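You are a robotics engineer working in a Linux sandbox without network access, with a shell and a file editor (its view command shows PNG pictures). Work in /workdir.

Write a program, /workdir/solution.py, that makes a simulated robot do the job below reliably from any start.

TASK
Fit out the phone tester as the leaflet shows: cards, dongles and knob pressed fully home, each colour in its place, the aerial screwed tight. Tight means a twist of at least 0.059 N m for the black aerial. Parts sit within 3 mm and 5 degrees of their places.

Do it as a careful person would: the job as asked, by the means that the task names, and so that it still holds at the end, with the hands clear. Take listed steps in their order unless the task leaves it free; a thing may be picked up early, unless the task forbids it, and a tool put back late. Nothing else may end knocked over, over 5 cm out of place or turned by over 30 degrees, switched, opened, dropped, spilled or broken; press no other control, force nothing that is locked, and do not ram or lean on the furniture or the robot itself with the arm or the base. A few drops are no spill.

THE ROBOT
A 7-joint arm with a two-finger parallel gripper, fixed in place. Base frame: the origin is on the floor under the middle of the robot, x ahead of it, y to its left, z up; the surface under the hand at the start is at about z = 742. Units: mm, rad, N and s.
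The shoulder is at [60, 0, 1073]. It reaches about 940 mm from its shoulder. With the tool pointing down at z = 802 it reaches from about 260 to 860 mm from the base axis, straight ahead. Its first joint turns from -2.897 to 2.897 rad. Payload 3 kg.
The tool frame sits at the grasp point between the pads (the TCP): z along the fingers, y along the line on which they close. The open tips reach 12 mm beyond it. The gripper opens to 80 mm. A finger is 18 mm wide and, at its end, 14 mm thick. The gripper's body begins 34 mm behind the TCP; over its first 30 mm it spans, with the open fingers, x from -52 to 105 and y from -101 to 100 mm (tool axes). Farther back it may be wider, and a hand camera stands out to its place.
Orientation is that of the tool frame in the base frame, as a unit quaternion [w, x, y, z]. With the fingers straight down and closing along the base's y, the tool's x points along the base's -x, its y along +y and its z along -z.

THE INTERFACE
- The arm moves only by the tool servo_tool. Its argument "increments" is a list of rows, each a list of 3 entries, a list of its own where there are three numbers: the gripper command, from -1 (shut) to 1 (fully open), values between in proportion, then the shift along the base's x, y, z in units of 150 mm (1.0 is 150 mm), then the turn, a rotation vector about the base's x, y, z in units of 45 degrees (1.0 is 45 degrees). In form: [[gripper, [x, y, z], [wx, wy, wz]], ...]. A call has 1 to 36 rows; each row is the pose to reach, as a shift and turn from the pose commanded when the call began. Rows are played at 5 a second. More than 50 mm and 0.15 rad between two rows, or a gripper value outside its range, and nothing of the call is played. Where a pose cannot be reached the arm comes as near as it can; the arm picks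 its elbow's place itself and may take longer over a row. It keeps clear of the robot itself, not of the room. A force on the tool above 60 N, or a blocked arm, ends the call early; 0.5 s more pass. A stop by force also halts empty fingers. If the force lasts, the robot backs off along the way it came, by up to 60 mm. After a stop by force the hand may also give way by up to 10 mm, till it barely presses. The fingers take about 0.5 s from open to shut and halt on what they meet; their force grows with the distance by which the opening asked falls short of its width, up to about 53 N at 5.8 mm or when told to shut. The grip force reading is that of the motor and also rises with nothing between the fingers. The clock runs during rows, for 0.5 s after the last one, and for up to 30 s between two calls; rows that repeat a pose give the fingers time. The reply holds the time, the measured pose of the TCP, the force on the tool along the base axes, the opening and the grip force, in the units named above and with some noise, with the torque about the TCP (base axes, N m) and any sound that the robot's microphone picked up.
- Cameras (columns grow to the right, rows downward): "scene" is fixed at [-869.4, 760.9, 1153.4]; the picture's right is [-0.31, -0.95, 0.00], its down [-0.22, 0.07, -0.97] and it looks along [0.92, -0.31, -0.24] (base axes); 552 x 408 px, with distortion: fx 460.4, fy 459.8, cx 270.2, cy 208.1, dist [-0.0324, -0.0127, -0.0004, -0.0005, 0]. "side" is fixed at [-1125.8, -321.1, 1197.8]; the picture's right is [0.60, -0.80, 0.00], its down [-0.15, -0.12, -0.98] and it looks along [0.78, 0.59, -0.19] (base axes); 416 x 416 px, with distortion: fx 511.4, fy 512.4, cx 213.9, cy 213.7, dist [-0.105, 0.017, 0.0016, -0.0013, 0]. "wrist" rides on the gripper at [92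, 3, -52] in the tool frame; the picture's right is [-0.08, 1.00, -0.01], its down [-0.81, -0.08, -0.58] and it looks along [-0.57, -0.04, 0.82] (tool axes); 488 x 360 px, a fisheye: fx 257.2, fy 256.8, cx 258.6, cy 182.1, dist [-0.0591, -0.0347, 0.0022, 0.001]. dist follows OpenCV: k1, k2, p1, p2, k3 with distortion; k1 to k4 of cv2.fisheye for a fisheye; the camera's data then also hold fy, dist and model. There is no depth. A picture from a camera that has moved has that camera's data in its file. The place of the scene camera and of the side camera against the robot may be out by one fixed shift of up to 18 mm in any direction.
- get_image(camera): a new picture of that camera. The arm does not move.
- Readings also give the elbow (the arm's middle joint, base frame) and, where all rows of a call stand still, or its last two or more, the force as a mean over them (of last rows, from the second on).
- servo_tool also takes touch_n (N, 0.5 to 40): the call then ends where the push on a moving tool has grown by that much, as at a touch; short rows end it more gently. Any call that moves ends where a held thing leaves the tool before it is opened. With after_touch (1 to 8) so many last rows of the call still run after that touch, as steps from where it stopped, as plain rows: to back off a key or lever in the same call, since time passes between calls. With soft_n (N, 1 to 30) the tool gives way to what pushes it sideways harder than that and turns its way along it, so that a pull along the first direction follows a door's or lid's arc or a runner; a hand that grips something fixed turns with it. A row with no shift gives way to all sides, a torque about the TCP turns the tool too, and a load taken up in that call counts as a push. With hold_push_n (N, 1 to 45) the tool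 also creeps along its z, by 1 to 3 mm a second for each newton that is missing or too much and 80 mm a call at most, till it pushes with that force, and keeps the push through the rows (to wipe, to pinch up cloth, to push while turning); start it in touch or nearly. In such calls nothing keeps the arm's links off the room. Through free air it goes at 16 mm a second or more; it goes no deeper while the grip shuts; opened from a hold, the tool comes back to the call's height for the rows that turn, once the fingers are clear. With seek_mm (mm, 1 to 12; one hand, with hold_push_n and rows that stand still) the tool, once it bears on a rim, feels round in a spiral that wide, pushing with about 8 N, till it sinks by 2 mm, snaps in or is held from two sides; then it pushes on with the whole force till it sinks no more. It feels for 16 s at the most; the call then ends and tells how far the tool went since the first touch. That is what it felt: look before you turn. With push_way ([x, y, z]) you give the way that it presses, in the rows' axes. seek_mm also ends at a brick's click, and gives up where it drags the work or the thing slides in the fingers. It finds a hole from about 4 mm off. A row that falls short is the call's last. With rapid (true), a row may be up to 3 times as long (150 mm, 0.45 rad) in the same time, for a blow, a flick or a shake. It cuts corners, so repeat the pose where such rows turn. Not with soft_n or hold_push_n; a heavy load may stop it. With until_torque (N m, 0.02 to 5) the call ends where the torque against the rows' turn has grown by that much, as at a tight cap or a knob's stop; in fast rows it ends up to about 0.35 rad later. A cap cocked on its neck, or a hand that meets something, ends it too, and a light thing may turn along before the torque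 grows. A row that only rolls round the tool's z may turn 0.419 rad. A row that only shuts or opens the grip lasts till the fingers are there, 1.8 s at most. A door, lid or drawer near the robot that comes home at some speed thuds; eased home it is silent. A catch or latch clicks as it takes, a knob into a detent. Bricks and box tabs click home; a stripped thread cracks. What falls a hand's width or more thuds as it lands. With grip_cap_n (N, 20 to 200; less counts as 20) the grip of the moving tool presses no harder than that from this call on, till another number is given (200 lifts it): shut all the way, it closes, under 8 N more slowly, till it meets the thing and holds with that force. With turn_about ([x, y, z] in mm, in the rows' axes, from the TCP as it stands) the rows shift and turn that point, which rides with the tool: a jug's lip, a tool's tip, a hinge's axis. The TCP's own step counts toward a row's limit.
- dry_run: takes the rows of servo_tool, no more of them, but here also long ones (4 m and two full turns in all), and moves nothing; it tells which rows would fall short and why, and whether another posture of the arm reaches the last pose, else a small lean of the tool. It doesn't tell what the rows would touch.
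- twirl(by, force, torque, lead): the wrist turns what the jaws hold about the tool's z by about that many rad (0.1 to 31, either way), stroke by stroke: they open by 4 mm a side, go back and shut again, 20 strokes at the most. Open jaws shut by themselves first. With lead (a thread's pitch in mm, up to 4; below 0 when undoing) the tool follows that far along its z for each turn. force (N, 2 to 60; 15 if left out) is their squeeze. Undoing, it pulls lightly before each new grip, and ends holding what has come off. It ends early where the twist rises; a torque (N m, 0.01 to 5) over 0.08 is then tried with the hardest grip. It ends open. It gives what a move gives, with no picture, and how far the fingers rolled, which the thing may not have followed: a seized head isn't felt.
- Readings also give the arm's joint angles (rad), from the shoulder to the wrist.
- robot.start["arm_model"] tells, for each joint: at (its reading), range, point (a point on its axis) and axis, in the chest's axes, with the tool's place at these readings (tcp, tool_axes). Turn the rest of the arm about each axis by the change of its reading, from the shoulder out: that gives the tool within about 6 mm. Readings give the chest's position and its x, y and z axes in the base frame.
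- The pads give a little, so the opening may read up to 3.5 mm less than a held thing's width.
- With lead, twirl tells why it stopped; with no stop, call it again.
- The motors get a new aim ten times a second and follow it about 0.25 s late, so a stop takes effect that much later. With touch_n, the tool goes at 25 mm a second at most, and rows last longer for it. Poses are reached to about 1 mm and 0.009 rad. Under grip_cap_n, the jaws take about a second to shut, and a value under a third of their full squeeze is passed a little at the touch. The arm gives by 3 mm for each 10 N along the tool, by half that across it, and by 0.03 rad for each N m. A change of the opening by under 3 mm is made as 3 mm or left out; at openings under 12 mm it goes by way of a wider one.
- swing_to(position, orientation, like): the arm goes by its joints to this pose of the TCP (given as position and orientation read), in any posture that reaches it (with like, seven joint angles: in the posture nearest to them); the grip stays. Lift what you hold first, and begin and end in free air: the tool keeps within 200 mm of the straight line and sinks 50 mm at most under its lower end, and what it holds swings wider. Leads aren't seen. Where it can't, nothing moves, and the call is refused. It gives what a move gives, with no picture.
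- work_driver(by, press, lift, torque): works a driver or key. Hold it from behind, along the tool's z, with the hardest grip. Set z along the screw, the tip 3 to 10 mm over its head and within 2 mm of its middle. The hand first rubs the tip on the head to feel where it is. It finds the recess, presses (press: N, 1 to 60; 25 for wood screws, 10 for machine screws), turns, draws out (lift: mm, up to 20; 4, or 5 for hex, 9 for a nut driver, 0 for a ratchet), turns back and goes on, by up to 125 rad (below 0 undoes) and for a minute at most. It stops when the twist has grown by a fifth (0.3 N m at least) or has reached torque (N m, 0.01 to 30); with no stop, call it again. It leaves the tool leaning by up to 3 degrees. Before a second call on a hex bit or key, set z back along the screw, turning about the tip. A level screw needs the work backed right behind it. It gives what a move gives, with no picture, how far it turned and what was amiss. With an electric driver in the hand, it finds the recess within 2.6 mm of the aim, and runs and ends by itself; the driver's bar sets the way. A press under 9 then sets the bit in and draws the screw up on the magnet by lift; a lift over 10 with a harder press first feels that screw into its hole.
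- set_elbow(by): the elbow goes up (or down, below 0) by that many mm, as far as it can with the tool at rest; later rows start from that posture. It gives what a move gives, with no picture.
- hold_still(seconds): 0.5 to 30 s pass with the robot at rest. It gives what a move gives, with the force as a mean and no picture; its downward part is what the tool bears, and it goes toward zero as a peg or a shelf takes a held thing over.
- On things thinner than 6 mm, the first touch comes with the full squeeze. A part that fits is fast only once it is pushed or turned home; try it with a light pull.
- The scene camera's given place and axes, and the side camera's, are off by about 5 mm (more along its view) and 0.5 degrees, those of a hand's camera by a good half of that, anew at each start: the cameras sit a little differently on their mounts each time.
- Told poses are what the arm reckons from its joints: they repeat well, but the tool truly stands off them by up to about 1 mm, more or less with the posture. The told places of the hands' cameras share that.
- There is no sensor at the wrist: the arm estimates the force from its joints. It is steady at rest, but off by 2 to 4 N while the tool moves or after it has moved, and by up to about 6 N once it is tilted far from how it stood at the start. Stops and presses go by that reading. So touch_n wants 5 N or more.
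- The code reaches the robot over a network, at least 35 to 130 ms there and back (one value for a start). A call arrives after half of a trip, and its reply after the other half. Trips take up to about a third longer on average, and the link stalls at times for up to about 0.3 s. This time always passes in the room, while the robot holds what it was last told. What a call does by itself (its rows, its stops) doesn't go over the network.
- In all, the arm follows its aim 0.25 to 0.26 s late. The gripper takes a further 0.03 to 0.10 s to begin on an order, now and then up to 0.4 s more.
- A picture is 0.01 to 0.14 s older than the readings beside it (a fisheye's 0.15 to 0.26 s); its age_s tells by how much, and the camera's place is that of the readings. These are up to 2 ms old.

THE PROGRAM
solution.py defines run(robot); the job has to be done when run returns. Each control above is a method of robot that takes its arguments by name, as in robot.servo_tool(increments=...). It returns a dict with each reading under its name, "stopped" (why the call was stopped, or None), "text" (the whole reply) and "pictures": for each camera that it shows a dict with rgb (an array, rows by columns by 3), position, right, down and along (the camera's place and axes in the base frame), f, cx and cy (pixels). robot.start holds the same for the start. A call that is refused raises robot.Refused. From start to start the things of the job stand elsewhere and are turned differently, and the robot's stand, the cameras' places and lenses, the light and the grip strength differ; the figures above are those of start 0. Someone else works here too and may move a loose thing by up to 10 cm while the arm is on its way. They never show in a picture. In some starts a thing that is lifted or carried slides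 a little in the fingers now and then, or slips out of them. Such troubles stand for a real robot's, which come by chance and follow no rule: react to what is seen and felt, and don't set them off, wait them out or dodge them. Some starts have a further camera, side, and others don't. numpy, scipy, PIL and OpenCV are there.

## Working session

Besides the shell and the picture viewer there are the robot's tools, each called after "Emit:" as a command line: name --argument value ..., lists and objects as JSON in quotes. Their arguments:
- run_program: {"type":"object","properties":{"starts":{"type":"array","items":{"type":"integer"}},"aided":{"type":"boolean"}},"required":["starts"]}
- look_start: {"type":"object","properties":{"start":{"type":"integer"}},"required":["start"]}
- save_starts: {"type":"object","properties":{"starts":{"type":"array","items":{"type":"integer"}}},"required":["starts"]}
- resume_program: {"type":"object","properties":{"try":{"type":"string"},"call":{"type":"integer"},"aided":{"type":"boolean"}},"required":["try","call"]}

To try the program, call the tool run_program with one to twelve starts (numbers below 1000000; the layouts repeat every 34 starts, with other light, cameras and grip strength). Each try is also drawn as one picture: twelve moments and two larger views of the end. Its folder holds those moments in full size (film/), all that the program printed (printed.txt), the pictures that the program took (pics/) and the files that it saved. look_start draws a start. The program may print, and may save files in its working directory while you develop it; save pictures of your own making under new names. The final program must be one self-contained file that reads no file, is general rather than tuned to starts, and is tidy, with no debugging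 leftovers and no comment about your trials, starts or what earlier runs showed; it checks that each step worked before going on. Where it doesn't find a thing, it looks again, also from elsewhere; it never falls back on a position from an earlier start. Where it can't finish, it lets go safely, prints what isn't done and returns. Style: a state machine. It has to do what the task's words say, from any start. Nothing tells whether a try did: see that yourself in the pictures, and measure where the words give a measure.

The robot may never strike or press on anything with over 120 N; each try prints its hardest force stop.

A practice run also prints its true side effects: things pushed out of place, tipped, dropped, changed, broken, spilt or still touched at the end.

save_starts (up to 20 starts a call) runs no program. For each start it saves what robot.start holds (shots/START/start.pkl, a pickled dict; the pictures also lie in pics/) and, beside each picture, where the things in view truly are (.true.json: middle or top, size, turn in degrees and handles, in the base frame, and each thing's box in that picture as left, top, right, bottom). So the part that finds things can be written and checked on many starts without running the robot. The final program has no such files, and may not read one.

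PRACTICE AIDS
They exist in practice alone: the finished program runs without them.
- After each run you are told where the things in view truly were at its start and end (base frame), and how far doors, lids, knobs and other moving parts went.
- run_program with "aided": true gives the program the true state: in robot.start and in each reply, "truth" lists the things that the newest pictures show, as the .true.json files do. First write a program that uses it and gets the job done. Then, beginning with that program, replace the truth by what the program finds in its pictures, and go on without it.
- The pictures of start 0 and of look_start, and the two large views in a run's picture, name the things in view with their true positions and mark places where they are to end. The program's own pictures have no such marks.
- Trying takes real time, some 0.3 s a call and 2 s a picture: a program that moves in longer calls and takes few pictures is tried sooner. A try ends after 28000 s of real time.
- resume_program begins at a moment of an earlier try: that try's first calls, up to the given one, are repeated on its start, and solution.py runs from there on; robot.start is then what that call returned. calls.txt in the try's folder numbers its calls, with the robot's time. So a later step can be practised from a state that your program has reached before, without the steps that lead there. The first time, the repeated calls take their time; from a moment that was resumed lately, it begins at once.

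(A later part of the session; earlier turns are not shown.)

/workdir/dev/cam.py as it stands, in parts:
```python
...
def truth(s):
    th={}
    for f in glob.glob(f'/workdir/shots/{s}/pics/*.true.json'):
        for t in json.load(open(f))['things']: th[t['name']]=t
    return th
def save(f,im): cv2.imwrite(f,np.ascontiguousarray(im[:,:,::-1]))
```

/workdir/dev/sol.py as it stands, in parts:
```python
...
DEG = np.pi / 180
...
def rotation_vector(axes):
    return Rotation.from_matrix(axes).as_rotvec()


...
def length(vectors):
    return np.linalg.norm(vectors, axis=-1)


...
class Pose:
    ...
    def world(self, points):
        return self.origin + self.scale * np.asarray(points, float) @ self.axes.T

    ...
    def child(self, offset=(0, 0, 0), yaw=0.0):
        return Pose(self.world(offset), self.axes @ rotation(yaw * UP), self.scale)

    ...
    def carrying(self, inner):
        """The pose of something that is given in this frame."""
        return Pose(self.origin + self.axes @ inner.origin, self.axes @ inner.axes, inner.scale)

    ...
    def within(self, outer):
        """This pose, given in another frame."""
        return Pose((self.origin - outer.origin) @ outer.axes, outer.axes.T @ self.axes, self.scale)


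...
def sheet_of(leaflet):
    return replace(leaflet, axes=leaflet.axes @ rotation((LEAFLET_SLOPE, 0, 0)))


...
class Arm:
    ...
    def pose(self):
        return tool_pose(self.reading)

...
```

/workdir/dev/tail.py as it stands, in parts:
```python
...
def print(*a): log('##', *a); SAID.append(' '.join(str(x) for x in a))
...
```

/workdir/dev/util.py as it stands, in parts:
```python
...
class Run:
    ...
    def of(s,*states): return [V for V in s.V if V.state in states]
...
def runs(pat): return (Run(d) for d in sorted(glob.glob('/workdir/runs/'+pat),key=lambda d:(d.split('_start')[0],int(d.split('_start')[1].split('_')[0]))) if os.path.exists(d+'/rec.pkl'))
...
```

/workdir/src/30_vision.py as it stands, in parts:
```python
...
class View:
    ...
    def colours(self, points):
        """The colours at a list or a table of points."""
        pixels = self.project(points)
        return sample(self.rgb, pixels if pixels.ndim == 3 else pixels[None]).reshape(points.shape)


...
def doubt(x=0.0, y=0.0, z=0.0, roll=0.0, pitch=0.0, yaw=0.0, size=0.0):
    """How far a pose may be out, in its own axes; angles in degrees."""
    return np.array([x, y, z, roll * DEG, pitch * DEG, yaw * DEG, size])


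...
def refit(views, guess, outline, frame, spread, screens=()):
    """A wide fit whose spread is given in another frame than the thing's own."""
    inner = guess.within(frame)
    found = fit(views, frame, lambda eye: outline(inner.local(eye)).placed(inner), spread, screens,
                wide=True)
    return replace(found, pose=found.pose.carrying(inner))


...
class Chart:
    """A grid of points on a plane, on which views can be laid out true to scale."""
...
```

```bash
cd /workdir; grep -n 'knob' runs/020_start7/log.txt | head -24 | cut -c1-260; grep -n 'INSERT red\|INSERT green\|slid' runs/020_start23/log.txt | cut -c1-200
```

```text
215:#> plan knob pitch -35 w 21  (array([ 105., -120.,    0.]), 0) cpu 8
216:235 PICK knob servo  t 396.5 [ 46.8 -46.8 154. ]  F [0.5 1.2 3.6] w 50.8 q7 -2.06/-2.27 el -62  
217:237 PICK knob servo  t 399.4 [241.4  22.7  50.8]  F [1.9 1.3 1.7] w 50.8 q7 -2.80/-3.06 el -34  
218:238 PICK knob get_i
219:239 PICK knob servo  t 400.7 [241.5  22.6  50.8]  F [1.6 1.  1.8] w 32.7 q7 -2.80/-3.06 el -34  
220:240 PICK knob servo touch_n t 403.0 [241.5  23.8  16.3]  F [1.2 2.  2.3] w 32.7 q7 -2.86/-3.06 el -18  
221:241 PICK knob servo  t 404.2 [241.6  23.7  16.3]  F [ 1.2  1.7 -0.1] w 32.7 q7 -2.86/-3.07 el -20  
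222:242 PICK knob servo  t 405.4 [241.5  23.7  16.3]  F [0.9 1.2 0.7] w 20.1 q7 -2.85/-3.05 el -19  
223:243 PICK knob servo  t 407.2 [241.4  23.   50.6] foot[141.6 142.5  34.3] F [0.4 0.3 3.4] w 20.1 q7 -2.79/-3.07 el -35  
224:244 CARRY knob dry_r {'would fall short': 'row 8, 9, 10, 11 (row 8: joint 2, 7 at its end (1 is at the shoulder); short by 7.0 mm and 2.147 rad; another posture of the arm reaches the last pose)'}
225:245 CARRY knob dry_r {'would fall short': 'row 8, 9, 10, 11 (row 8: joint 2, 7 at its end (1 is at the shoulder); short by 7.0 mm and 2.147 rad; another posture of the arm reaches the last pose)'}
226:246 CARRY knob dry_r {'would fall short': 'row 8, 9, 10, 11 (row 8: joint 2, 7 at its end (1 is at the shoulder); short by 7.0 mm and 2.147 rad; another posture of the arm reaches the last pose)'}
227:247 CARRY knob dry_r {'would fall short': 'row 8, 9, 10, 11 (row 8: joint 2, 7 at its end (1 is at the shoulder); short by 7.0 mm and 2.147 rad; another posture of the arm reaches the last pose)'}
228:248 CARRY knob dry_r {'would fall short': 'row 8, 9, 10, 11 (row 8: joint 2, 7 at its end (1 is at the shoulder); short by 7.0 mm and 2.129 rad; another posture of the arm reaches the last pose)'}
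229:249 CARRY knob dry_r {'would fall short': 'row 8, 9, 10, 11 (row 8: joint 2, 7 at its end (1 is at the shoulder); short by 7.0 mm and 2.129 rad; another posture of the arm reaches the last pose)'}
230:250 CARRY knob dry_r {'would fall short': 'row 8, 9, 10, 11 (row 8: joint 2, 7 at its end (1 is at the shoulder); short by 7.0 mm and 2.129 rad; another posture of the arm reaches the last pose)'}
231:251 CARRY knob dry_r {'would fall short': 'row 8, 9, 10, 11 (row 8: joint 2, 7 at its end (1 is at the shoulder); short by 7.0 mm and 2.129 rad; another posture of the arm reaches the last pose)'}
232:252 CARRY knob dry_r {'would fall short': 'row 8, 9, 10, 11 (row 8: joint 2, 7 at its end (1 is at the shoulder); short by 7.0 mm and 2.112 rad; another posture of the arm reaches the last pose)'}
233:253 CARRY knob dry_r {'would fall short': 'row 8, 9, 10, 11 (row 8: joint 2, 7 at its end (1 is at the shoulder); short by 7.0 mm and 2.112 rad; another posture of the arm reaches the last pose)'}
234:254 CARRY knob dry_r {'would fall short': 'row 8, 9, 10, 11 (row 8: joint 2, 7 at its end (1 is at the shoulder); short by 7.0 mm and 2.112 rad; another posture of the arm reaches the last pose)'}
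235:255 CARRY knob dry_r {'would fall short': 'row 8, 9, 10, 11, 12 (row 8: joint 2, 7 at its end (1 is at the shoulder); short by 7.0 mm and 2.112 rad; another posture of the arm reaches the last pose)'}
236:256 CARRY knob dry_r {'would fall short': 'row 8, 9, 10, 11, 12 (row 8: joint 2, 7 at its end (1 is at the shoulder); short by 7.0 mm and 2.094 rad; another posture of the arm reaches the last pose)'}
237:257 CARRY knob dry_r {'would fall short': 'row 9, 10, 11, 12, 13 (row 9: joint 2, 7 at its end (1 is at the shoulder); short by 7.0 mm and 2.094 rad; another posture of the arm reaches the last pose)'}
238:258 CARRY knob dry_r {'would fall short': 'row 9, 10, 11, 12, 13 (row 9: joint 2, 7 at its end (1 is at the shoulder); short by 7.0 mm and 2.094 rad; another posture of the arm reaches the last pose)'}
30:#> slid green card [6.4 0.2 0.9] [0. 6. 0.]
31:39 INSERT green card servo touch_n t 84.9 [-77.   32.5  88.2] foot[-0.1  0.2 14.6] F [-1.1 -1.3 -1.4] w 6.0 q7 -0.37/-0.30 el 17  
32:40 INSERT green card servo  t 86.3 [-77.   32.5  88.1] foot[-0.   0.2 14.5] F [-1.6 -1.3 -2.4] w 6.0 q7 -0.38/-0.31 el 16  
33:41 INSERT green card servo touch_n t 88.8 [-76.3  32.3  79.2] foot[ 0.4 -0.3  5.6] F [-1.4 -1.4 -0.8] w 6.0 q7 -0.38/-0.32 el 15 stopped in row 10: the force on the tool changed by as much as was a
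34:42 INSERT green card servo hold_push_n,seek_mm,push_way t 104.5 [-75.8  27.8  76.9] foot[ 0.9 -5.2  3.3] F [-2.2 -3.3  6.9] w 6.0 q7 -0.36/-0.31 el 14 stopped in row 3: it sank and bears again, or 
35:43 INSERT green card servo  t 105.7 [-75.8  27.8  76.9] foot[ 0.9 -5.2  3.3] F [-1.7 -3.9  1.6] w 6.0 q7 -0.37/-0.31 el 14  
36:44 INSERT green card servo  t 106.9 [-75.9  27.8  76.9] foot[ 0.8 -5.2  3.3] F [-2.2 -5.5  5. ] w 6.0 q7 -0.37/-0.31 el 14  
37:45 INSERT green card servo  t 108.1 [-75.9  27.7  76.8] foot[ 0.8 -5.2  3.2] F [-2.7 -5.2  8. ] w 6.0 q7 -0.37/-0.31 el 14  
38:46 INSERT green card servo  t 109.3 [-76.   27.5  76.6] foot[ 0.8 -5.2  3. ] F [-1.6 -4.7 10.8] w 6.0 q7 -0.37/-0.31 el 14  
39:47 INSERT green card servo  t 110.5 [-75.8  27.5  74.1] foot[ 1.  -5.3  0.5] F [-1.7 -4.8 11.7] w 6.0 q7 -0.37/-0.31 el 14  
40:48 INSERT green card servo  t 111.8 [-75.8  27.5  74.1] foot[ 0.9 -5.3  0.5] F [-1.9 -4.7 13.1] w 6.0 q7 -0.37/-0.31 el 15  
41:49 INSERT green card servo  t 113.0 [-75.8  27.6  74. ] foot[ 1.  -5.3  0.4] F [-2.8 -3.6 15.9] w 6.0 q7 -0.37/-0.31 el 14  
42:50 INSERT green card servo  t 114.2 [-75.9  27.6  74. ] foot[ 0.9 -5.3  0.4] F [-1.8 -2.6 18.6] w 6.0 q7 -0.36/-0.31 el 14  
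43:51 INSERT green card servo  t 115.4 [-75.9  27.6  74. ] foot[ 1.  -5.4  0.4] F [-2.2 -4.  21.9] w 6.0 q7 -0.36/-0.31 el 14  
44:52 INSERT green card servo  t 116.6 [-75.9  27.7  74. ] foot[ 0.9 -5.3  0.4] F [-2.7 -5.5 25.3] w 6.0 q7 -0.36/-0.31 el 14  
45:53 INSERT green card servo  t 117.8 [-75.9  27.7  74. ] foot[ 1.  -5.3  0.4] F [-3.6 -4.4 28.2] w 6.0 q7 -0.36/-0.31 el 14  
46:54 INSERT green card servo  t 119.0 [-75.9  27.7  74. ] foot[ 1.  -5.2  0.4] F [-2.7 -3.8 30.8] w 6.0 q7 -0.36/-0.31 el 14  
47:55 INSERT green card servo  t 120.2 [-75.9  27.7  74. ] foot[ 1.  -5.4  0.4] F [-3.  -5.2 34.1] w 6.0 q7 -0.36/-0.30 el 14  
48:56 INSERT green card servo  t 121.4 [-76.1  27.7  74. ] foot[ 1.  -5.2  0.4] F [-2.1 -4.3 36.8] w 6.0 q7 -0.36/-0.30 el 14  
49:57 INSERT green card servo  t 122.6 [-76.1  27.7  74. ] foot[ 1.  -5.2  0.4] F [-3.  -3.6 39.5] w 6.0 q7 -0.36/-0.30 el 14  
50:58 INSERT green card servo  t 123.8 [-76.   27.7  73.9] foot[ 0.9 -5.1  0.3] F [-3.5 -5.2 42.8] w 6.0 q7 -0.36/-0.31 el 14  
51:59 INSERT green card servo  t 126.0 [-75.9  27.9  73.9] foot[ 0.8 -5.1  0.3] F [-1.  -2.1  1.4] w 6.0 q7 -0.36/-0.31 el 13  
52:60 INSERT green card servo  t 127.2 [-75.8  27.6  73.4]  F [-2.6 -0.4 -0.3] w 19.1 q7 -0.36/-0.31 el 13  
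53:61 INSERT green card servo  t 128.8 [-76.1  27.6 108.7]  F [-1.8 -1.7 -1. ] w 19.1 q7 -0.36/-0.31 el 13  
88:#> slid red card [5.9 0.1 1.4] [0.  5.1 0. ]
89:103 INSERT red card servo touch_n t 203.6 [-40.   31.6  88.6] foot[ 0.3 -0.2 14.3] F [-2.9 -2.5 -1.1] w 6.0 q7 -0.41/-0.36 el 12  
90:104 INSERT red card servo  t 204.8 [-40.8  31.2  89.3] foot[-0.3  0.1 15. ] F [-1.8 -0.8 -2.9] w 6.0 q7 -0.40/-0.35 el 11  
91:105 INSERT red card servo  t 206.0 [-41.   31.4  88.2] foot[-0.5  0.2 13.9] F [-0.5 -0.8 -2.3] w 6.0 q7 -0.40/-0.35 el 11  
92:106 INSERT red card servo touch_n t 208.4 [-40.2  32.   79.6] foot[0.1 0.3 5.3] F [-2.8 -2.3 -0.8] w 6.0 q7 -0.40/-0.35 el 11 stopped in row 9: the force on the tool changed by as much as was asked
93:107 INSERT red card servo hold_push_n,seek_mm,push_way t 222.1 [-39.3  27.9  77.1] foot[ 0.4 -3.7  2.8] F [-2.2 -3.5  6.7] w 6.0 q7 -0.40/-0.36 el 10 stopped in row 3: it sank and bears again, or i
94:108 INSERT red card servo  t 223.3 [-39.3  27.9  77.1] foot[ 0.4 -3.7  2.8] F [-2.1 -4.   3.8] w 6.0 q7 -0.40/-0.36 el 10  
95:109 INSERT red card servo  t 224.5 [-39.2  28.   77.1] foot[ 0.5 -3.6  2.8] F [-2.7 -5.5  7.1] w 6.0 q7 -0.40/-0.36 el 10  
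96:110 INSERT red card servo  t 225.7 [-39.3  27.8  77. ] foot[ 0.5 -3.7  2.7] F [-1.9 -5.5  9.9] w 6.0 q7 -0.40/-0.36 el 10  
97:111 INSERT red card servo  t 226.9 [-39.3  27.6  76.7] foot[ 0.5 -3.8  2.4] F [-2.9 -4.5 12.2] w 6.0 q7 -0.40/-0.36 el 9  
98:112 INSERT red card servo  t 228.1 [-39.2  27.3  74.2] foot[ 0.5 -4.1 -0.1] F [-1.8 -1.8 10.5] w 6.0 q7 -0.40/-0.36 el 10  
99:113 INSERT red card servo  t 229.3 [-39.2  27.3  74.2] foot[ 0.7 -4.  -0.1] F [-2.  -2.3 12.9] w 6.0 q7 -0.40/-0.36 el 10  
100:114 INSERT red card servo  t 230.5 [-39.3  27.3  74.2] foot[ 0.6 -4.  -0.1] F [-2.5 -3.6 16. ] w 6.0 q7 -0.40/-0.36 el 10  
101:115 INSERT red card servo  t 231.7 [-39.3  27.3  74.1] foot[ 0.6 -4.2 -0.2] F [-3.  -4.8 19.1] w 6.0 q7 -0.40/-0.36 el 9  
102:116 INSERT red card servo  t 232.9 [-39.4  27.4  74.1] foot[ 0.6 -4.2 -0.2] F [-2.  -3.8 21.7] w 6.0 q7 -0.40/-0.36 el 9  
103:117 INSERT red card servo  t 234.1 [-39.4  27.5  74.1] foot[ 0.5 -4.1 -0.2] F [-2.3 -4.8 24.8] w 6.0 q7 -0.39/-0.36 el 10  
104:118 INSERT red card servo  t 235.2 [-39.5  27.5  74.1] foot[ 0.6 -4.1 -0.2] F [-1.9 -1.6 27. ] w 6.0 q7 -0.39/-0.36 el 10  
105:119 INSERT red card servo  t 236.4 [-39.5  27.5  74.1] foot[ 0.6 -4.1 -0.2] F [-2.4 -3.6 30.3] w 6.0 q7 -0.40/-0.36 el 10  
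106:120 INSERT red card servo  t 237.6 [-39.5  27.5  74.1] foot[ 0.6 -4.1 -0.2] F [-2.9 -5.  33.5] w 6.0 q7 -0.39/-0.36 el 10  
107:121 INSERT red card servo  t 238.8 [-39.6  27.5  74.1] foot[ 0.6 -4.1 -0.2] F [-2.  -3.8 36.1] w 6.0 q7 -0.39/-0.35 el 10  
108:122 INSERT red card servo  t 240.0 [-39.6  27.5  74. ] foot[ 0.6 -4.1 -0.3] F [-2.5 -5.5 39.3] w 6.0 q7 -0.39/-0.35 el 10  
109:123 INSERT red card servo  t 241.2 [-39.7  27.5  74.1] foot[ 0.6 -4.  -0.2] F [-2.1 -2.4 41.5] w 6.0 q7 -0.39/-0.35 el 10  
110:124 INSERT red card servo  t 242.4 [-39.7  27.5  74. ] foot[ 0.6 -4.  -0.3] F [-2.7 -4.4 44.8] w 6.0 q7 -0.39/-0.35 el 10  
111:125 INSERT red card servo  t 244.8 [-39.3  27.7  74. ] foot[ 0.4 -3.9 -0.3] F [-2.3 -2.2  0.2] w 6.0 q7 -0.40/-0.36 el 9  
112:126 INSERT red card servo  t 246.0 [-39.3  27.8  74. ]  F [-2.4 -2.4 -0.1] w 19.1 q7 -0.40/-0.36 el 9  
113:127 INSERT red card servo  t 247.6 [-39.6  27.5 108.5]  F [-2.1 -1.5 -1. ] w 19.1 q7 -0.39/-0.36 el 8  
```

```bash
cd /workdir/dev; cat > t23.py <<'E'
from util import *
for R in runs(sys.argv[1]):
    for V in R.of('CARRY'):
        t=V.truth.get(V.part)
        if not t: continue
        P=V.tool.carrying(V.held); k=V.kind
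        f=refit([V],P,k.outline,V.tool,doubt(x=2,y=.3,z=2.5,pitch=5)); h=f.pose.within(V.tool)
        d=(np.array(t['centre'])-P.world(k.middle))@V.tool.axes; e=(np.array(t['centre'])-f.pose.world(k.middle))@V.tool.axes
        print(R.name[4:],V.part,'true-nom',d.round(1),'tilt',t.get('tilt'),round(P.tilt/DEG,1),'| true-fit',e.round(1),'fit pitch',round(rotation_vector(h.axes@V.held.axes.T)[1]/DEG,1),round(f.support,2))
E
python3 t23.py '020*'
```

```text
start3 green card true-nom [ 0.2 -0.3 -0.5] tilt 0 0.2 | true-fit [-0.7 -0.5 -0.4] fit pitch 0.3 0.91
start3 red card true-nom [-0.2 -0.6 -0.2] tilt 0 0.2 | true-fit [ 1.3 -0.7 -2.1] fit pitch -1.4 0.94
start3 black card true-nom [-0.   0.1 -0.6] tilt 0 0.2 | true-fit [ 1.  -0.1 -1.1] fit pitch -1.7 0.85
start3 blue card true-nom [ 0.   0.4 -0.6] tilt 1 0.4 | true-fit [-1.2  0.2 -0.3] fit pitch 0.9 1.0
start3 yellow dongle true-nom [ 0.3 -0.2 -0.9] tilt 0 0.1 | true-fit [-0.2 -0.5 -0.3] fit pitch 2.6 0.88
start3 purple dongle true-nom [-0.9  0.5 -1.2] tilt 1 0.3 | true-fit [ 0.4  0.3 -1.9] fit pitch -2.6 0.65
start3 white dongle true-nom [ 0.4  0.1 -1. ] tilt 0 0.2 | true-fit [ 0.7 -0.2 -0.5] fit pitch 1.4 1.0
start3 orange dongle true-nom [ 9.  -0.  -3.1] tilt 178 0.3 | true-fit [10.7 -0.2 -1.2] fit pitch -6.7 0.93
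start7 green card true-nom [ 1.9 -0.1 -0.5] tilt 0 0.2 | true-fit [-0.6 -0.3  0.3] fit pitch -1.1 0.92
start7 red card true-nom [ 0.4  0.2 -0.4] tilt 0 0.3 | true-fit [-1.1  0.2  0.1] fit pitch 0.3 0.89
start7 black card true-nom [0.4 0.4 0.1] tilt 0 0.2 | true-fit [-0.8  0.3  0.8] fit pitch -1.5 0.83
start7 blue card true-nom [ 0.3  0.  -0.2] tilt 0 0.2 | true-fit [-1.7 -0.  -0. ] fit pitch 0.2 0.89
start7 yellow dongle true-nom [-0.3  0.1 -0.6] tilt 0 0.1 | true-fit [-0.2 -0.1  0.2] fit pitch -4.4 0.71
start7 orange dongle true-nom [-0.1  0.1 -0.2] tilt 0 0.2 | true-fit [-1.4  0.2  0.9] fit pitch -3.6 0.95
start7 white dongle true-nom [ 1.3 -0.6 -0.7] tilt 0 0.2 | true-fit [-1.7 -0.7  1.8] fit pitch 1.2 0.94
start7 purple dongle true-nom [ 0.6 -0.1 -1.2] tilt 1 0.1 | true-fit [-2.4  0.   1.1] fit pitch 6.9 0.86
start23 green card true-nom [ 0.8 -0.2  0.1] tilt 0 0.5 | true-fit [-3.1 -0.4 -0.9] fit pitch 6.0 0.85
start23 red card true-nom [ 1.8 -0.2 -0.2] tilt 1 0.3 | true-fit [-1.9 -0.4 -1.7] fit pitch 5.1 0.79
start23 black card true-nom [-0.8 -0.4  0. ] tilt 0 0.2 | true-fit [-2.3 -0.7  1.1] fit pitch 0.5 0.78
start23 blue card true-nom [ 0.9 -0.7  0.3] tilt 0 0.3 | true-fit [ 1.1 -0.8 -0.3] fit pitch -0.7 0.85
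start24 knob true-nom [-0.1 -0.2  0.3] tilt 0 0.4 | true-fit [-0.6 -0.1 -1.6] fit pitch 3.8 0.35
start24 green card true-nom [-1.4 -0.2  0.6] tilt 1 0.2 | true-fit [-8.6 -0.7 -1.5] fit pitch 13.8 0.85
start24 green card true-nom [-7.4  0.2 -0.8] tilt 14 0.3 | true-fit [-0.2 -0.2  1. ] fit pitch -13.5 0.65
start24 red card true-nom [ 0.5 -0.4  0.8] tilt 1 0.1 | true-fit [ 1.6 -0.3 -0.2] fit pitch -1.2 0.76
start24 black card true-nom [-1.3 -0.2  0.5] tilt 0 0.5 | true-fit [-0.4 -0.5  1.1] fit pitch -1.9 0.71
start24 blue card true-nom [-1.1  0.4  0.5] tilt 1 0.4 | true-fit [ 0.3 -0.  -0.1] fit pitch -1.0 0.77
start24 yellow dongle true-nom [-0.2 -0.1  0.1] tilt 0 0.1 | true-fit [-0.8 -0.1  0.8] fit pitch 1.5 0.69
start24 purple dongle true-nom [ 0.2 -0.2  0.7] tilt 1 0.3 | true-fit [ 0.5 -0.2  0.2] fit pitch -0.8 0.71
start24 white dongle true-nom [-0.4 -0.2  0.4] tilt 0 0.1 | true-fit [-0.3 -0.4  1. ] fit pitch 3.1 0.76
start24 orange dongle true-nom [ 0.2 -0.3  0.3] tilt 0 0.3 | true-fit [ 0.3 -0.2  0.4] fit pitch -0.9 0.78
start24 knob true-nom [-1.1  0.2  0.6] tilt 1 0.5 | true-fit [-0.1 -0.1  0.8] fit pitch -5.4 0.5
start24 aerial true-nom [0.3 0.1 0.5] tilt 0 0.5 | true-fit [1.4 0.1 0.4] fit pitch -0.6 0.88
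```

```bash
cd /workdir/dev
cat > t24.py <<'E'
from util import *
n=0
for R in runs('01[4-9]*'):
    for V in R.V:
        if V.state not in ('CARRY','CHECK','INSERT') or V.width>25: continue
        t=V.truth.get(V.part)
        if not t or not V.held: continue
        P=V.tool.carrying(V.held); k=V.kind; n+=1
        d=(np.array(t['centre'])-P.world(k.middle))@V.tool.axes
        if length(d)>2 or t.get('tilt',0)>1: print(R.name,V.part,V.state,'true-nom',d.round(1),'tilt',t.get('tilt'),round(P.tilt/DEG,1))
print(n)
E
python3 t24.py; grep -c 'left the tool' ../runs/*/log.txt | grep -v ':0'
```

```text
../runs/016_start22/log.txt:2
../runs/016_start5/log.txt:2
../runs/017_start8/log.txt:2
../runs/020_start3/log.txt:1Traceback (most recent call last):
  File "/workdir/dev/t24.py", line 3, in <module>
    for R in runs('01[4-9]*'):
             ~~~~^^^^^^^^^^^^
  File "/workdir/dev/util.py", line 45, in <genexpr>
    def runs(pat): return (Run(d) for d in sorted(glob.glob('/workdir/runs/'+pat),key=lambda d:(d.split('_start')[0],int(d.split('_start')[1].split('_')[0]))) if os.path.exists(d+'/rec.pkl'))
                           ~~~^^^
  File "/workdir/dev/util.py", line 37, in __init__
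    V=View(r['pic'],told_camera(r['pic']).holder(s.cam),r['width'],s.mount)
           ~^^^^^^^
KeyError: 'pic'
```

```bash
cd /workdir/dev; sed -i 's/01\[4-9\]/01[6-9]/' t24.py; python3 t24.py; python3 - <<'E'
from util import *
for R in runs('016*'):
    print(R.name, Counter(V.state for V in R.V))
E
```

```text
016_start2 orange dongle INSERT true-nom [ 0.1 -0.6 -1.9] tilt 1 0.4
016_start2 white dongle INSERT true-nom [-1.1 -0.1 -1.8] tilt 0 0.3
016_start2 white dongle INSERT true-nom [-0.6 -1.1 -1.6] tilt 0 0.3
016_start2 purple dongle INSERT true-nom [-0.7 -1.4 -2.1] tilt 0 0.2
016_start2 purple dongle INSERT true-nom [-0. -1. -2.] tilt 0 0.6
016_start5 purple dongle INSERT true-nom [ 1.8  0.3 -1.1] tilt 1 0.4
016_start7 yellow dongle INSERT true-nom [ 0.3  0.1 -2.2] tilt 0 0.2
016_start7 orange dongle INSERT true-nom [ 0.1 -0.2 -2.4] tilt 0 0.3
016_start7 orange dongle INSERT true-nom [ 0.1 -0.2 -2.2] tilt 1 0.6
016_start7 white dongle INSERT true-nom [ 2.   0.4 -1.4] tilt 0 0.5
016_start7 white dongle INSERT true-nom [ 2.2  0.6 -2.1] tilt 1 0.0
016_start7 purple dongle INSERT true-nom [ 1.7  0.4 -3.2] tilt 1 0.3
016_start7 purple dongle INSERT true-nom [ 1.5  0.5 -2.6] tilt 0 0.6
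016_start9 black card INSERT true-nom [-1.   0.7 -1.8] tilt 1 0.2
016_start9 yellow dongle INSERT true-nom [-1.1  0.1 -2.2] tilt 0 0.1
016_start9 yellow dongle INSERT true-nom [-0.8  0.8 -1.9] tilt 0 0.4
016_start9 purple dongle INSERT true-nom [-2.1 -0.4 -2.2] tilt 0 0.1
016_start9 purple dongle INSERT true-nom [-2.4 -0.3 -1.3] tilt 0 0.1
016_start9 white dongle INSERT true-nom [-1.2  0.1 -2.2] tilt 0 0.2
016_start9 orange dongle INSERT true-nom [-0.3 -0.5 -2. ] tilt 0 0.3
016_start23 green card INSERT true-nom [ 2.5 -0.8  0.7] tilt 3 0.3
016_start23 green card INSERT true-nom [ 1.9 -0.7  1. ] tilt 2 0.4
016_start23 red card INSERT true-nom [ 2.2 -0.9  0.6] tilt 1 0.2
016_start23 red card INSERT true-nom [ 1.8 -0.7  0.6] tilt 1 0.3
016_start23 black card INSERT true-nom [0.4 0.4 1.4] tilt 2 0.4
016_start23 black card INSERT true-nom [-0.   0.8  1.6] tilt 2 0.4
016_start23 yellow dongle INSERT true-nom [ 1.8 -0.6 -0.7] tilt 0 0.0
016_start23 orange dongle INSERT true-nom [ 1.8 -0.3 -2. ] tilt 1 0.5
016_start23 orange dongle INSERT true-nom [ 1.9  0.1 -1.3] tilt 0 0.3
90
016_start0 Counter({'SURVEY': 7, 'LOCATE': 2})
016_start1 Counter({'SURVEY': 7, 'LOCATE': 1})
016_start2 Counter({'INSERT': 29, 'PICK': 10, 'SURVEY': 7, 'SCREW': 2, 'LOCATE': 1, 'FINISH': 1})
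016_start3 Counter({'SURVEY': 7, 'LOCATE': 1})
016_start4 Counter({'SURVEY': 7, 'LOCATE': 1, 'PICK': 1})
016_start5 Counter({'INSERT': 27, 'PICK': 10, 'SURVEY': 7, 'LOCATE': 2})
016_start7 Counter({'INSERT': 24, 'PICK': 8, 'SURVEY': 7, 'LOCATE': 1})
016_start9 Counter({'INSERT': 24, 'PICK': 8, 'SURVEY': 7, 'LOCATE': 1})
016_start13 Counter({'SURVEY': 7, 'LOCATE': 1, 'PICK': 1})
016_start20 Counter({'SURVEY': 7, 'LOCATE': 1})
016_start22 Counter({'INSERT': 12, 'SURVEY': 7, 'PICK': 5, 'LOCATE': 1})
016_start23 Counter({'INSERT': 18, 'SURVEY': 7, 'PICK': 6, 'LOCATE': 1})
```

```bash
cd /workdir; grep -h 'dry_r' runs/019*/log.txt runs/020*/log.txt | awk '{print $2,$3,$4}' | sort | uniq -c; grep -n 'orange' runs/020_start3/log.txt | grep -v 'FIND\|get_i' | head -60 | cut -c1-200
```

```text
    289 CARRY knob dry_r
     38 PICK orange dongle
162:#> plan orange dongle pitch 0 w 8  home cpu 2
163:177 PICK orange dongle servo  t 337.8 [ -3.2 -30.6  99.5]  F [ 0.5 -1.4  0.5] w 38.4 q7 -0.48/-0.44 el 11  
164:179 PICK orange dongle servo  t 341.6 [180.3   1.7  81.8]  F [ 0.2 -0.9  0.7] w 38.4 q7 -2.12/-2.21 el -26  
166:181 PICK orange dongle servo  t 342.9 [180.2   1.7  81.7]  F [ 0.1 -1.1  1.3] w 20.4 q7 -2.12/-2.21 el -26  
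167:182 PICK orange dongle servo touch_n t 345.5 [179.    1.6  46.3]  F [ 0.4 -0.5 -1.1] w 20.4 q7 -2.11/-2.22 el -28  
168:183 PICK orange dongle servo  t 346.7 [179.4   2.3  46.3]  F [ 0.1 -0.3 -1. ] w 20.4 q7 -2.11/-2.22 el -27  
169:184 PICK orange dongle servo  t 347.8 [179.4   2.3  46.3]  F [ 0.1 -0.3 -0.9] w 20.4 q7 -2.11/-2.22 el -27  
170:185 PICK orange dongle servo  t 349.0 [178.7   1.6  45.9]  F [-0.  -0.1 -0.3] w 8.4 q7 -2.10/-2.21 el -27  
171:186 PICK orange dongle servo  t 350.8 [179.9   1.7  81.5] foot[150.1  33.8  15.8] F [0.3 0.2 2.1] w 8.4 q7 -2.11/-2.22 el -29  
172:188 CARRY orange dongle servo  t 352.2 [147.9  -5.4  93.4] foot[117.9  26.6  27.7] F [ 0.5 -1.6  0.3] w 0.0 q7 -1.78/-1.85 el -18 stopped in row 4: the held thing left the tool 
173:## CARRY orange dongle: it slipped out of the fingers
174:189 RECOVER orange dongle servo  t 353.3 [147.9  -5.4  93.3]  F [ 0.4 -1.3 -0.7] w 12.0 q7 -1.78/-1.85 el -18  
175:190 RECOVER orange dongle servo  t 355.3 [147.5  -5.4 128.1]  F [ 1.7 -0.3  1.1] w 12.0 q7 -1.79/-1.85 el -18  
189:#> found orange dongle [140.3  17.7   4.5] tilt 91 true (array([ 0.6,  0.8, -0.6]), 90) [0.93, 0.8]
190:#> plan orange dongle pitch -65 w 17 shallow home cpu 2
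191:210 PICK orange dongle servo  t 391.8 [156.6  29.3 107.1]  F [ 0.4 -0.3  1.3] w 46.8 q7 -2.31/-2.48 el -48  
192:211 PICK orange dongle dry_r {'would fall short': 'row 8, 9, 10, 11 (row 8: joint 7 at its end (1 is at the shoulder); short by 1.0 mm and 1.466 rad; another posture of the arm reaches the last po
193:212 PICK orange dongle dry_r {'would fall short': 'row 8, 9, 10, 11 (row 8: joint 7 at its end (1 is at the shoulder); short by 1.0 mm and 1.466 rad; another posture of the arm reaches the last po
194:213 PICK orange dongle dry_r {'would fall short': 'row 8, 9, 10, 11 (row 8: joint 7 at its end (1 is at the shoulder); short by 1.0 mm and 1.466 rad; another posture of the arm reaches the last po
195:214 PICK orange dongle dry_r {'would fall short': 'row 8, 9, 10, 11 (row 8: joint 7 at its end (1 is at the shoulder); short by 1.0 mm and 1.466 rad; another posture of the arm reaches the last po
196:215 PICK orange dongle dry_r {'would fall short': 'row 8, 9, 10, 11 (row 8: joint 7 at its end (1 is at the shoulder); short by 1.0 mm and 1.466 rad; another posture of the arm reaches the last po
197:216 PICK orange dongle dry_r {'would fall short': 'row 8, 9, 10, 11 (row 8: joint 7 at its end (1 is at the shoulder); short by 1.0 mm and 1.466 rad; another posture of the arm reaches the last po
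198:217 PICK orange dongle dry_r {'would fall short': 'row 8, 9, 10, 11 (row 8: joint 7 at its end (1 is at the shoulder); short by 1.0 mm and 1.466 rad; another posture of the arm reaches the last po
199:218 PICK orange dongle dry_r {'would fall short': 'row 8, 9, 10, 11 (row 8: joint 7 at its end (1 is at the shoulder); short by 1.0 mm and 1.466 rad; another posture of the arm reaches the last po
200:219 PICK orange dongle dry_r {'would fall short': 'row 8, 9, 10, 11 (row 8: joint 7 at its end (1 is at the shoulder); short by 1.0 mm and 1.484 rad; another posture of the arm reaches the last po
201:220 PICK orange dongle dry_r {'would fall short': 'row 8, 9, 10, 11 (row 8: joint 7 at its end (1 is at the shoulder); short by 1.0 mm and 1.484 rad; another posture of the arm reaches the last po
202:221 PICK orange dongle dry_r {'would fall short': 'row 8, 9, 10, 11 (row 8: joint 7 at its end (1 is at the shoulder); short by 1.0 mm and 1.484 rad; another posture of the arm reaches the last po
203:222 PICK orange dongle dry_r {'would fall short': 'row 8, 9, 10, 11, 12 (row 8: joint 7 at its end (1 is at the shoulder); short by 2.0 mm and 1.484 rad; another posture of the arm reaches the las
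204:223 PICK orange dongle dry_r {'would fall short': 'row 8, 9, 10, 11, 12 (row 8: joint 7 at its end (1 is at the shoulder); short by 1.0 mm and 1.501 rad; another posture of the arm reaches the las
205:224 PICK orange dongle dry_r {'would fall short': 'row 8, 9, 10, 11, 12 (row 8: joint 7 at its end (1 is at the shoulder); short by 1.0 mm and 1.501 rad; another posture of the arm reaches the las
206:225 PICK orange dongle dry_r {'would fall short': 'row 8, 9, 10, 11, 12 (row 8: joint 7 at its end (1 is at the shoulder); short by 1.0 mm and 1.501 rad; another posture of the arm reaches the las
207:226 PICK orange dongle dry_r {'would fall short': 'row 8, 9, 10, 11, 12 (row 8: joint 7 at its end (1 is at the shoulder); short by 1.0 mm and 1.518 rad; another posture of the arm reaches the las
208:227 PICK orange dongle dry_r {'would fall short': 'row 9, 10, 11, 12, 13 (row 9: joint 7 at its end (1 is at the shoulder); short by 1.0 mm and 1.536 rad; another posture of the arm reaches the la
209:228 PICK orange dongle dry_r {'would fall short': 'row 9, 10, 11, 12, 13 (row 9: joint 7 at its end (1 is at the shoulder); short by 1.0 mm and 1.553 rad; another posture of the arm reaches the la
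210:229 PICK orange dongle dry_r {'would fall short': 'row 9, 10, 11, 12, 13 (row 9: joint 7 at its end (1 is at the shoulder); short by 1.0 mm and 1.571 rad; another posture of the arm reaches the la
211:230 PICK orange dongle dry_r {'would fall short': 'row 8, 9, 10, 11 (row 8: joint 7 at its end (1 is at the shoulder); short by 1.0 mm and 1.466 rad; another posture of the arm reaches the last po
212:231 PICK orange dongle dry_r {'would fall short': 'row 8, 9, 10, 11 (row 8: joint 7 at its end (1 is at the shoulder); short by 1.0 mm and 1.466 rad; another posture of the arm reaches the last po
213:232 PICK orange dongle dry_r {'would fall short': 'row 9, 10, 11 (row 9: joint 7 at its end (1 is at the shoulder); short by 1.0 mm and 0.977 rad; another posture of the arm reaches the last pose)
214:233 PICK orange dongle dry_r {'would fall short': 'row 9, 10, 11 (row 9: joint 7 at its end (1 is at the shoulder); short by 1.0 mm and 0.995 rad; another posture of the arm reaches the last pose)
215:234 PICK orange dongle dry_r {'would fall short': 'row 9, 10, 11 (row 9: joint 7 at its end (1 is at the shoulder); short by 1.0 mm and 0.995 rad; another posture of the arm reaches the last pose)
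216:235 PICK orange dongle dry_r {'would fall short': 'row 9, 10, 11 (row 9: joint 7 at its end (1 is at the shoulder); short by 1.0 mm and 0.995 rad; another posture of the arm reaches the last pose)
217:236 PICK orange dongle dry_r {'would fall short': 'row 9, 10, 11 (row 9: joint 7 at its end (1 is at the shoulder); short by 1.0 mm and 1.012 rad; another posture of the arm reaches the last pose)
218:237 PICK orange dongle dry_r {'would fall short': 'row 9, 10, 11 (row 9: joint 7 at its end (1 is at the shoulder); short by 1.0 mm and 1.012 rad; another posture of the arm reaches the last pose)
219:238 PICK orange dongle dry_r {'would fall short': 'row 9, 10, 11 (row 9: joint 7 at its end (1 is at the shoulder); short by 1.0 mm and 1.012 rad; another posture of the arm reaches the last pose)
220:239 PICK orange dongle dry_r {'would fall short': 'row 9, 10, 11 (row 9: joint 7 at its end (1 is at the shoulder); short by 1.0 mm and 1.03 rad; another posture of the arm reaches the last pose)'
221:240 PICK orange dongle dry_r {'would fall short': 'row 9, 10, 11 (row 9: joint 7 at its end (1 is at the shoulder); short by 1.0 mm and 1.03 rad; another posture of the arm reaches the last pose)'
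222:241 PICK orange dongle dry_r {'would fall short': 'row 9, 10, 11, 12 (row 9: joint 7 at its end (1 is at the shoulder); short by 0.0 mm and 1.03 rad; another posture of the arm reaches the last po
223:242 PICK orange dongle dry_r {'would fall short': 'row 9, 10, 11, 12 (row 9: joint 7 at its end (1 is at the shoulder); short by 1.0 mm and 1.047 rad; another posture of the arm reaches the last p
224:243 PICK orange dongle dry_r {'would fall short': 'row 9, 10, 11, 12 (row 9: joint 7 at its end (1 is at the shoulder); short by 1.0 mm and 1.047 rad; another posture of the arm reaches the last p
225:244 PICK orange dongle dry_r {'would fall short': 'row 9, 10, 11, 12 (row 9: joint 7 at its end (1 is at the shoulder); short by 0.0 mm and 1.065 rad; another posture of the arm reaches the last p
226:245 PICK orange dongle dry_r {'would fall short': 'row 9, 10, 11, 12 (row 9: joint 7 at its end (1 is at the shoulder); short by 1.0 mm and 1.065 rad; another posture of the arm reaches the last p
227:246 PICK orange dongle dry_r {'would fall short': 'row 10, 11, 12, 13 (row 10: joint 7 at its end (1 is at the shoulder); short by 1.0 mm and 1.082 rad; another posture of the arm reaches the last
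228:247 PICK orange dongle dry_r {'would fall short': 'row 10, 11, 12, 13 (row 10: joint 7 at its end (1 is at the shoulder); short by 1.0 mm and 1.117 rad; another posture of the arm reaches the last
229:248 PICK orange dongle dry_r {'would fall short': 'row 10, 11, 12, 13 (row 10: joint 7 at its end (1 is at the shoulder); short by 1.0 mm and 1.134 rad; another posture of the arm reaches the last
230:## PICK orange dongle: there is no free way
231:249 RECOVER orange dongle servo  t 396.8 [156.6  29.3 107.1]  F [ 0.4 -0.3  1.3] w 58.8 q7 -2.31/-2.48 el -48  
232:250 RECOVER orange dongle servo  t 398.8 [156.5  29.7 142.1]  F [-0.4 -0.4  0.9] w 58.8 q7 -2.32/-2.48 el -47  
246:#> found orange dongle [140.1  17.4   4.6] tilt 93 true (array([ 0.5,  0.6, -0.6]), 90) [0.95, 0.82]
247:## CHOOSE orange dongle: there is no room to grasp it
248:270 RECOVER orange dongle servo  t 439.6 [159.4  18.2 141.4]  F [-0.4 -1.2  0.6] w 79.8 q7 -1.87/-2.08 el -59  
```

```bash
cd /workdir/dev
python3 - <<'E'
from util import *
R=next(runs('020_start3'))
V=R.of('SURVEY')[0]; S=sheet_of(R.leaflet)
ch=Chart(S.child((0,165,0)),230,165,0.5); im=V.colours(ch.points)[::-1]
save('/workdir/v/a.png',np.clip(im,0,255).astype(np.uint8))
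E
grep '^#' ../runs/020_start3/log.txt | tail -22 | cut -c1-170
```

```text
#> plan blue card pitch 0 w 7  home cpu 2
#> plan yellow dongle pitch 0 w 8  home cpu 2
#> plan purple dongle pitch 0 w 8  home cpu 3
#> plan white dongle pitch 0 w 8  home cpu 2
#> plan orange dongle pitch 0 w 8  home cpu 2
## CARRY orange dongle: it slipped out of the fingers
#> found orange dongle [140.3  17.7   4.5] tilt 91 true (array([ 0.6,  0.8, -0.6]), 90) [0.93, 0.8]
#> plan orange dongle pitch -65 w 17 shallow home cpu 2
## PICK orange dongle: there is no free way
#> found orange dongle [140.1  17.4   4.6] tilt 93 true (array([ 0.5,  0.6, -0.6]), 90) [0.95, 0.82]
## CHOOSE orange dongle: there is no room to grasp it
#> found orange dongle [140.1  17.4   4.7] tilt 92 true (array([ 0.4,  0.6, -0.4]), 90) [0.94, 0.83]
## CHOOSE orange dongle: there is no room to grasp it
#> found orange dongle [139.9  17.2   4.7] tilt 91 true (array([ 0.2,  0.4, -0.4]), 90) [0.91, 0.89]
## CHOOSE orange dongle: there is no room to grasp it
#> found orange dongle [140.3  17.3   4.2] tilt 91 true (array([ 0.6,  0.5, -0.9]), 90) [0.95, 0.81]
## CHOOSE orange dongle: there is no room to grasp it
#> found orange dongle [131.6  24.    4.3] tilt 89 true (array([-7.7,  6.5, -0.8]), 90) [0.83, 0.75]
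#> plan orange dongle pitch -70 w 17 shallow home cpu 2
#> slid orange dongle [-2.4  0.2 -4.5] [ 0.  -6.7 -0. ]
## INSERT orange dongle: the hand met something
## Not done: orange dongle, knob, aerial.
```

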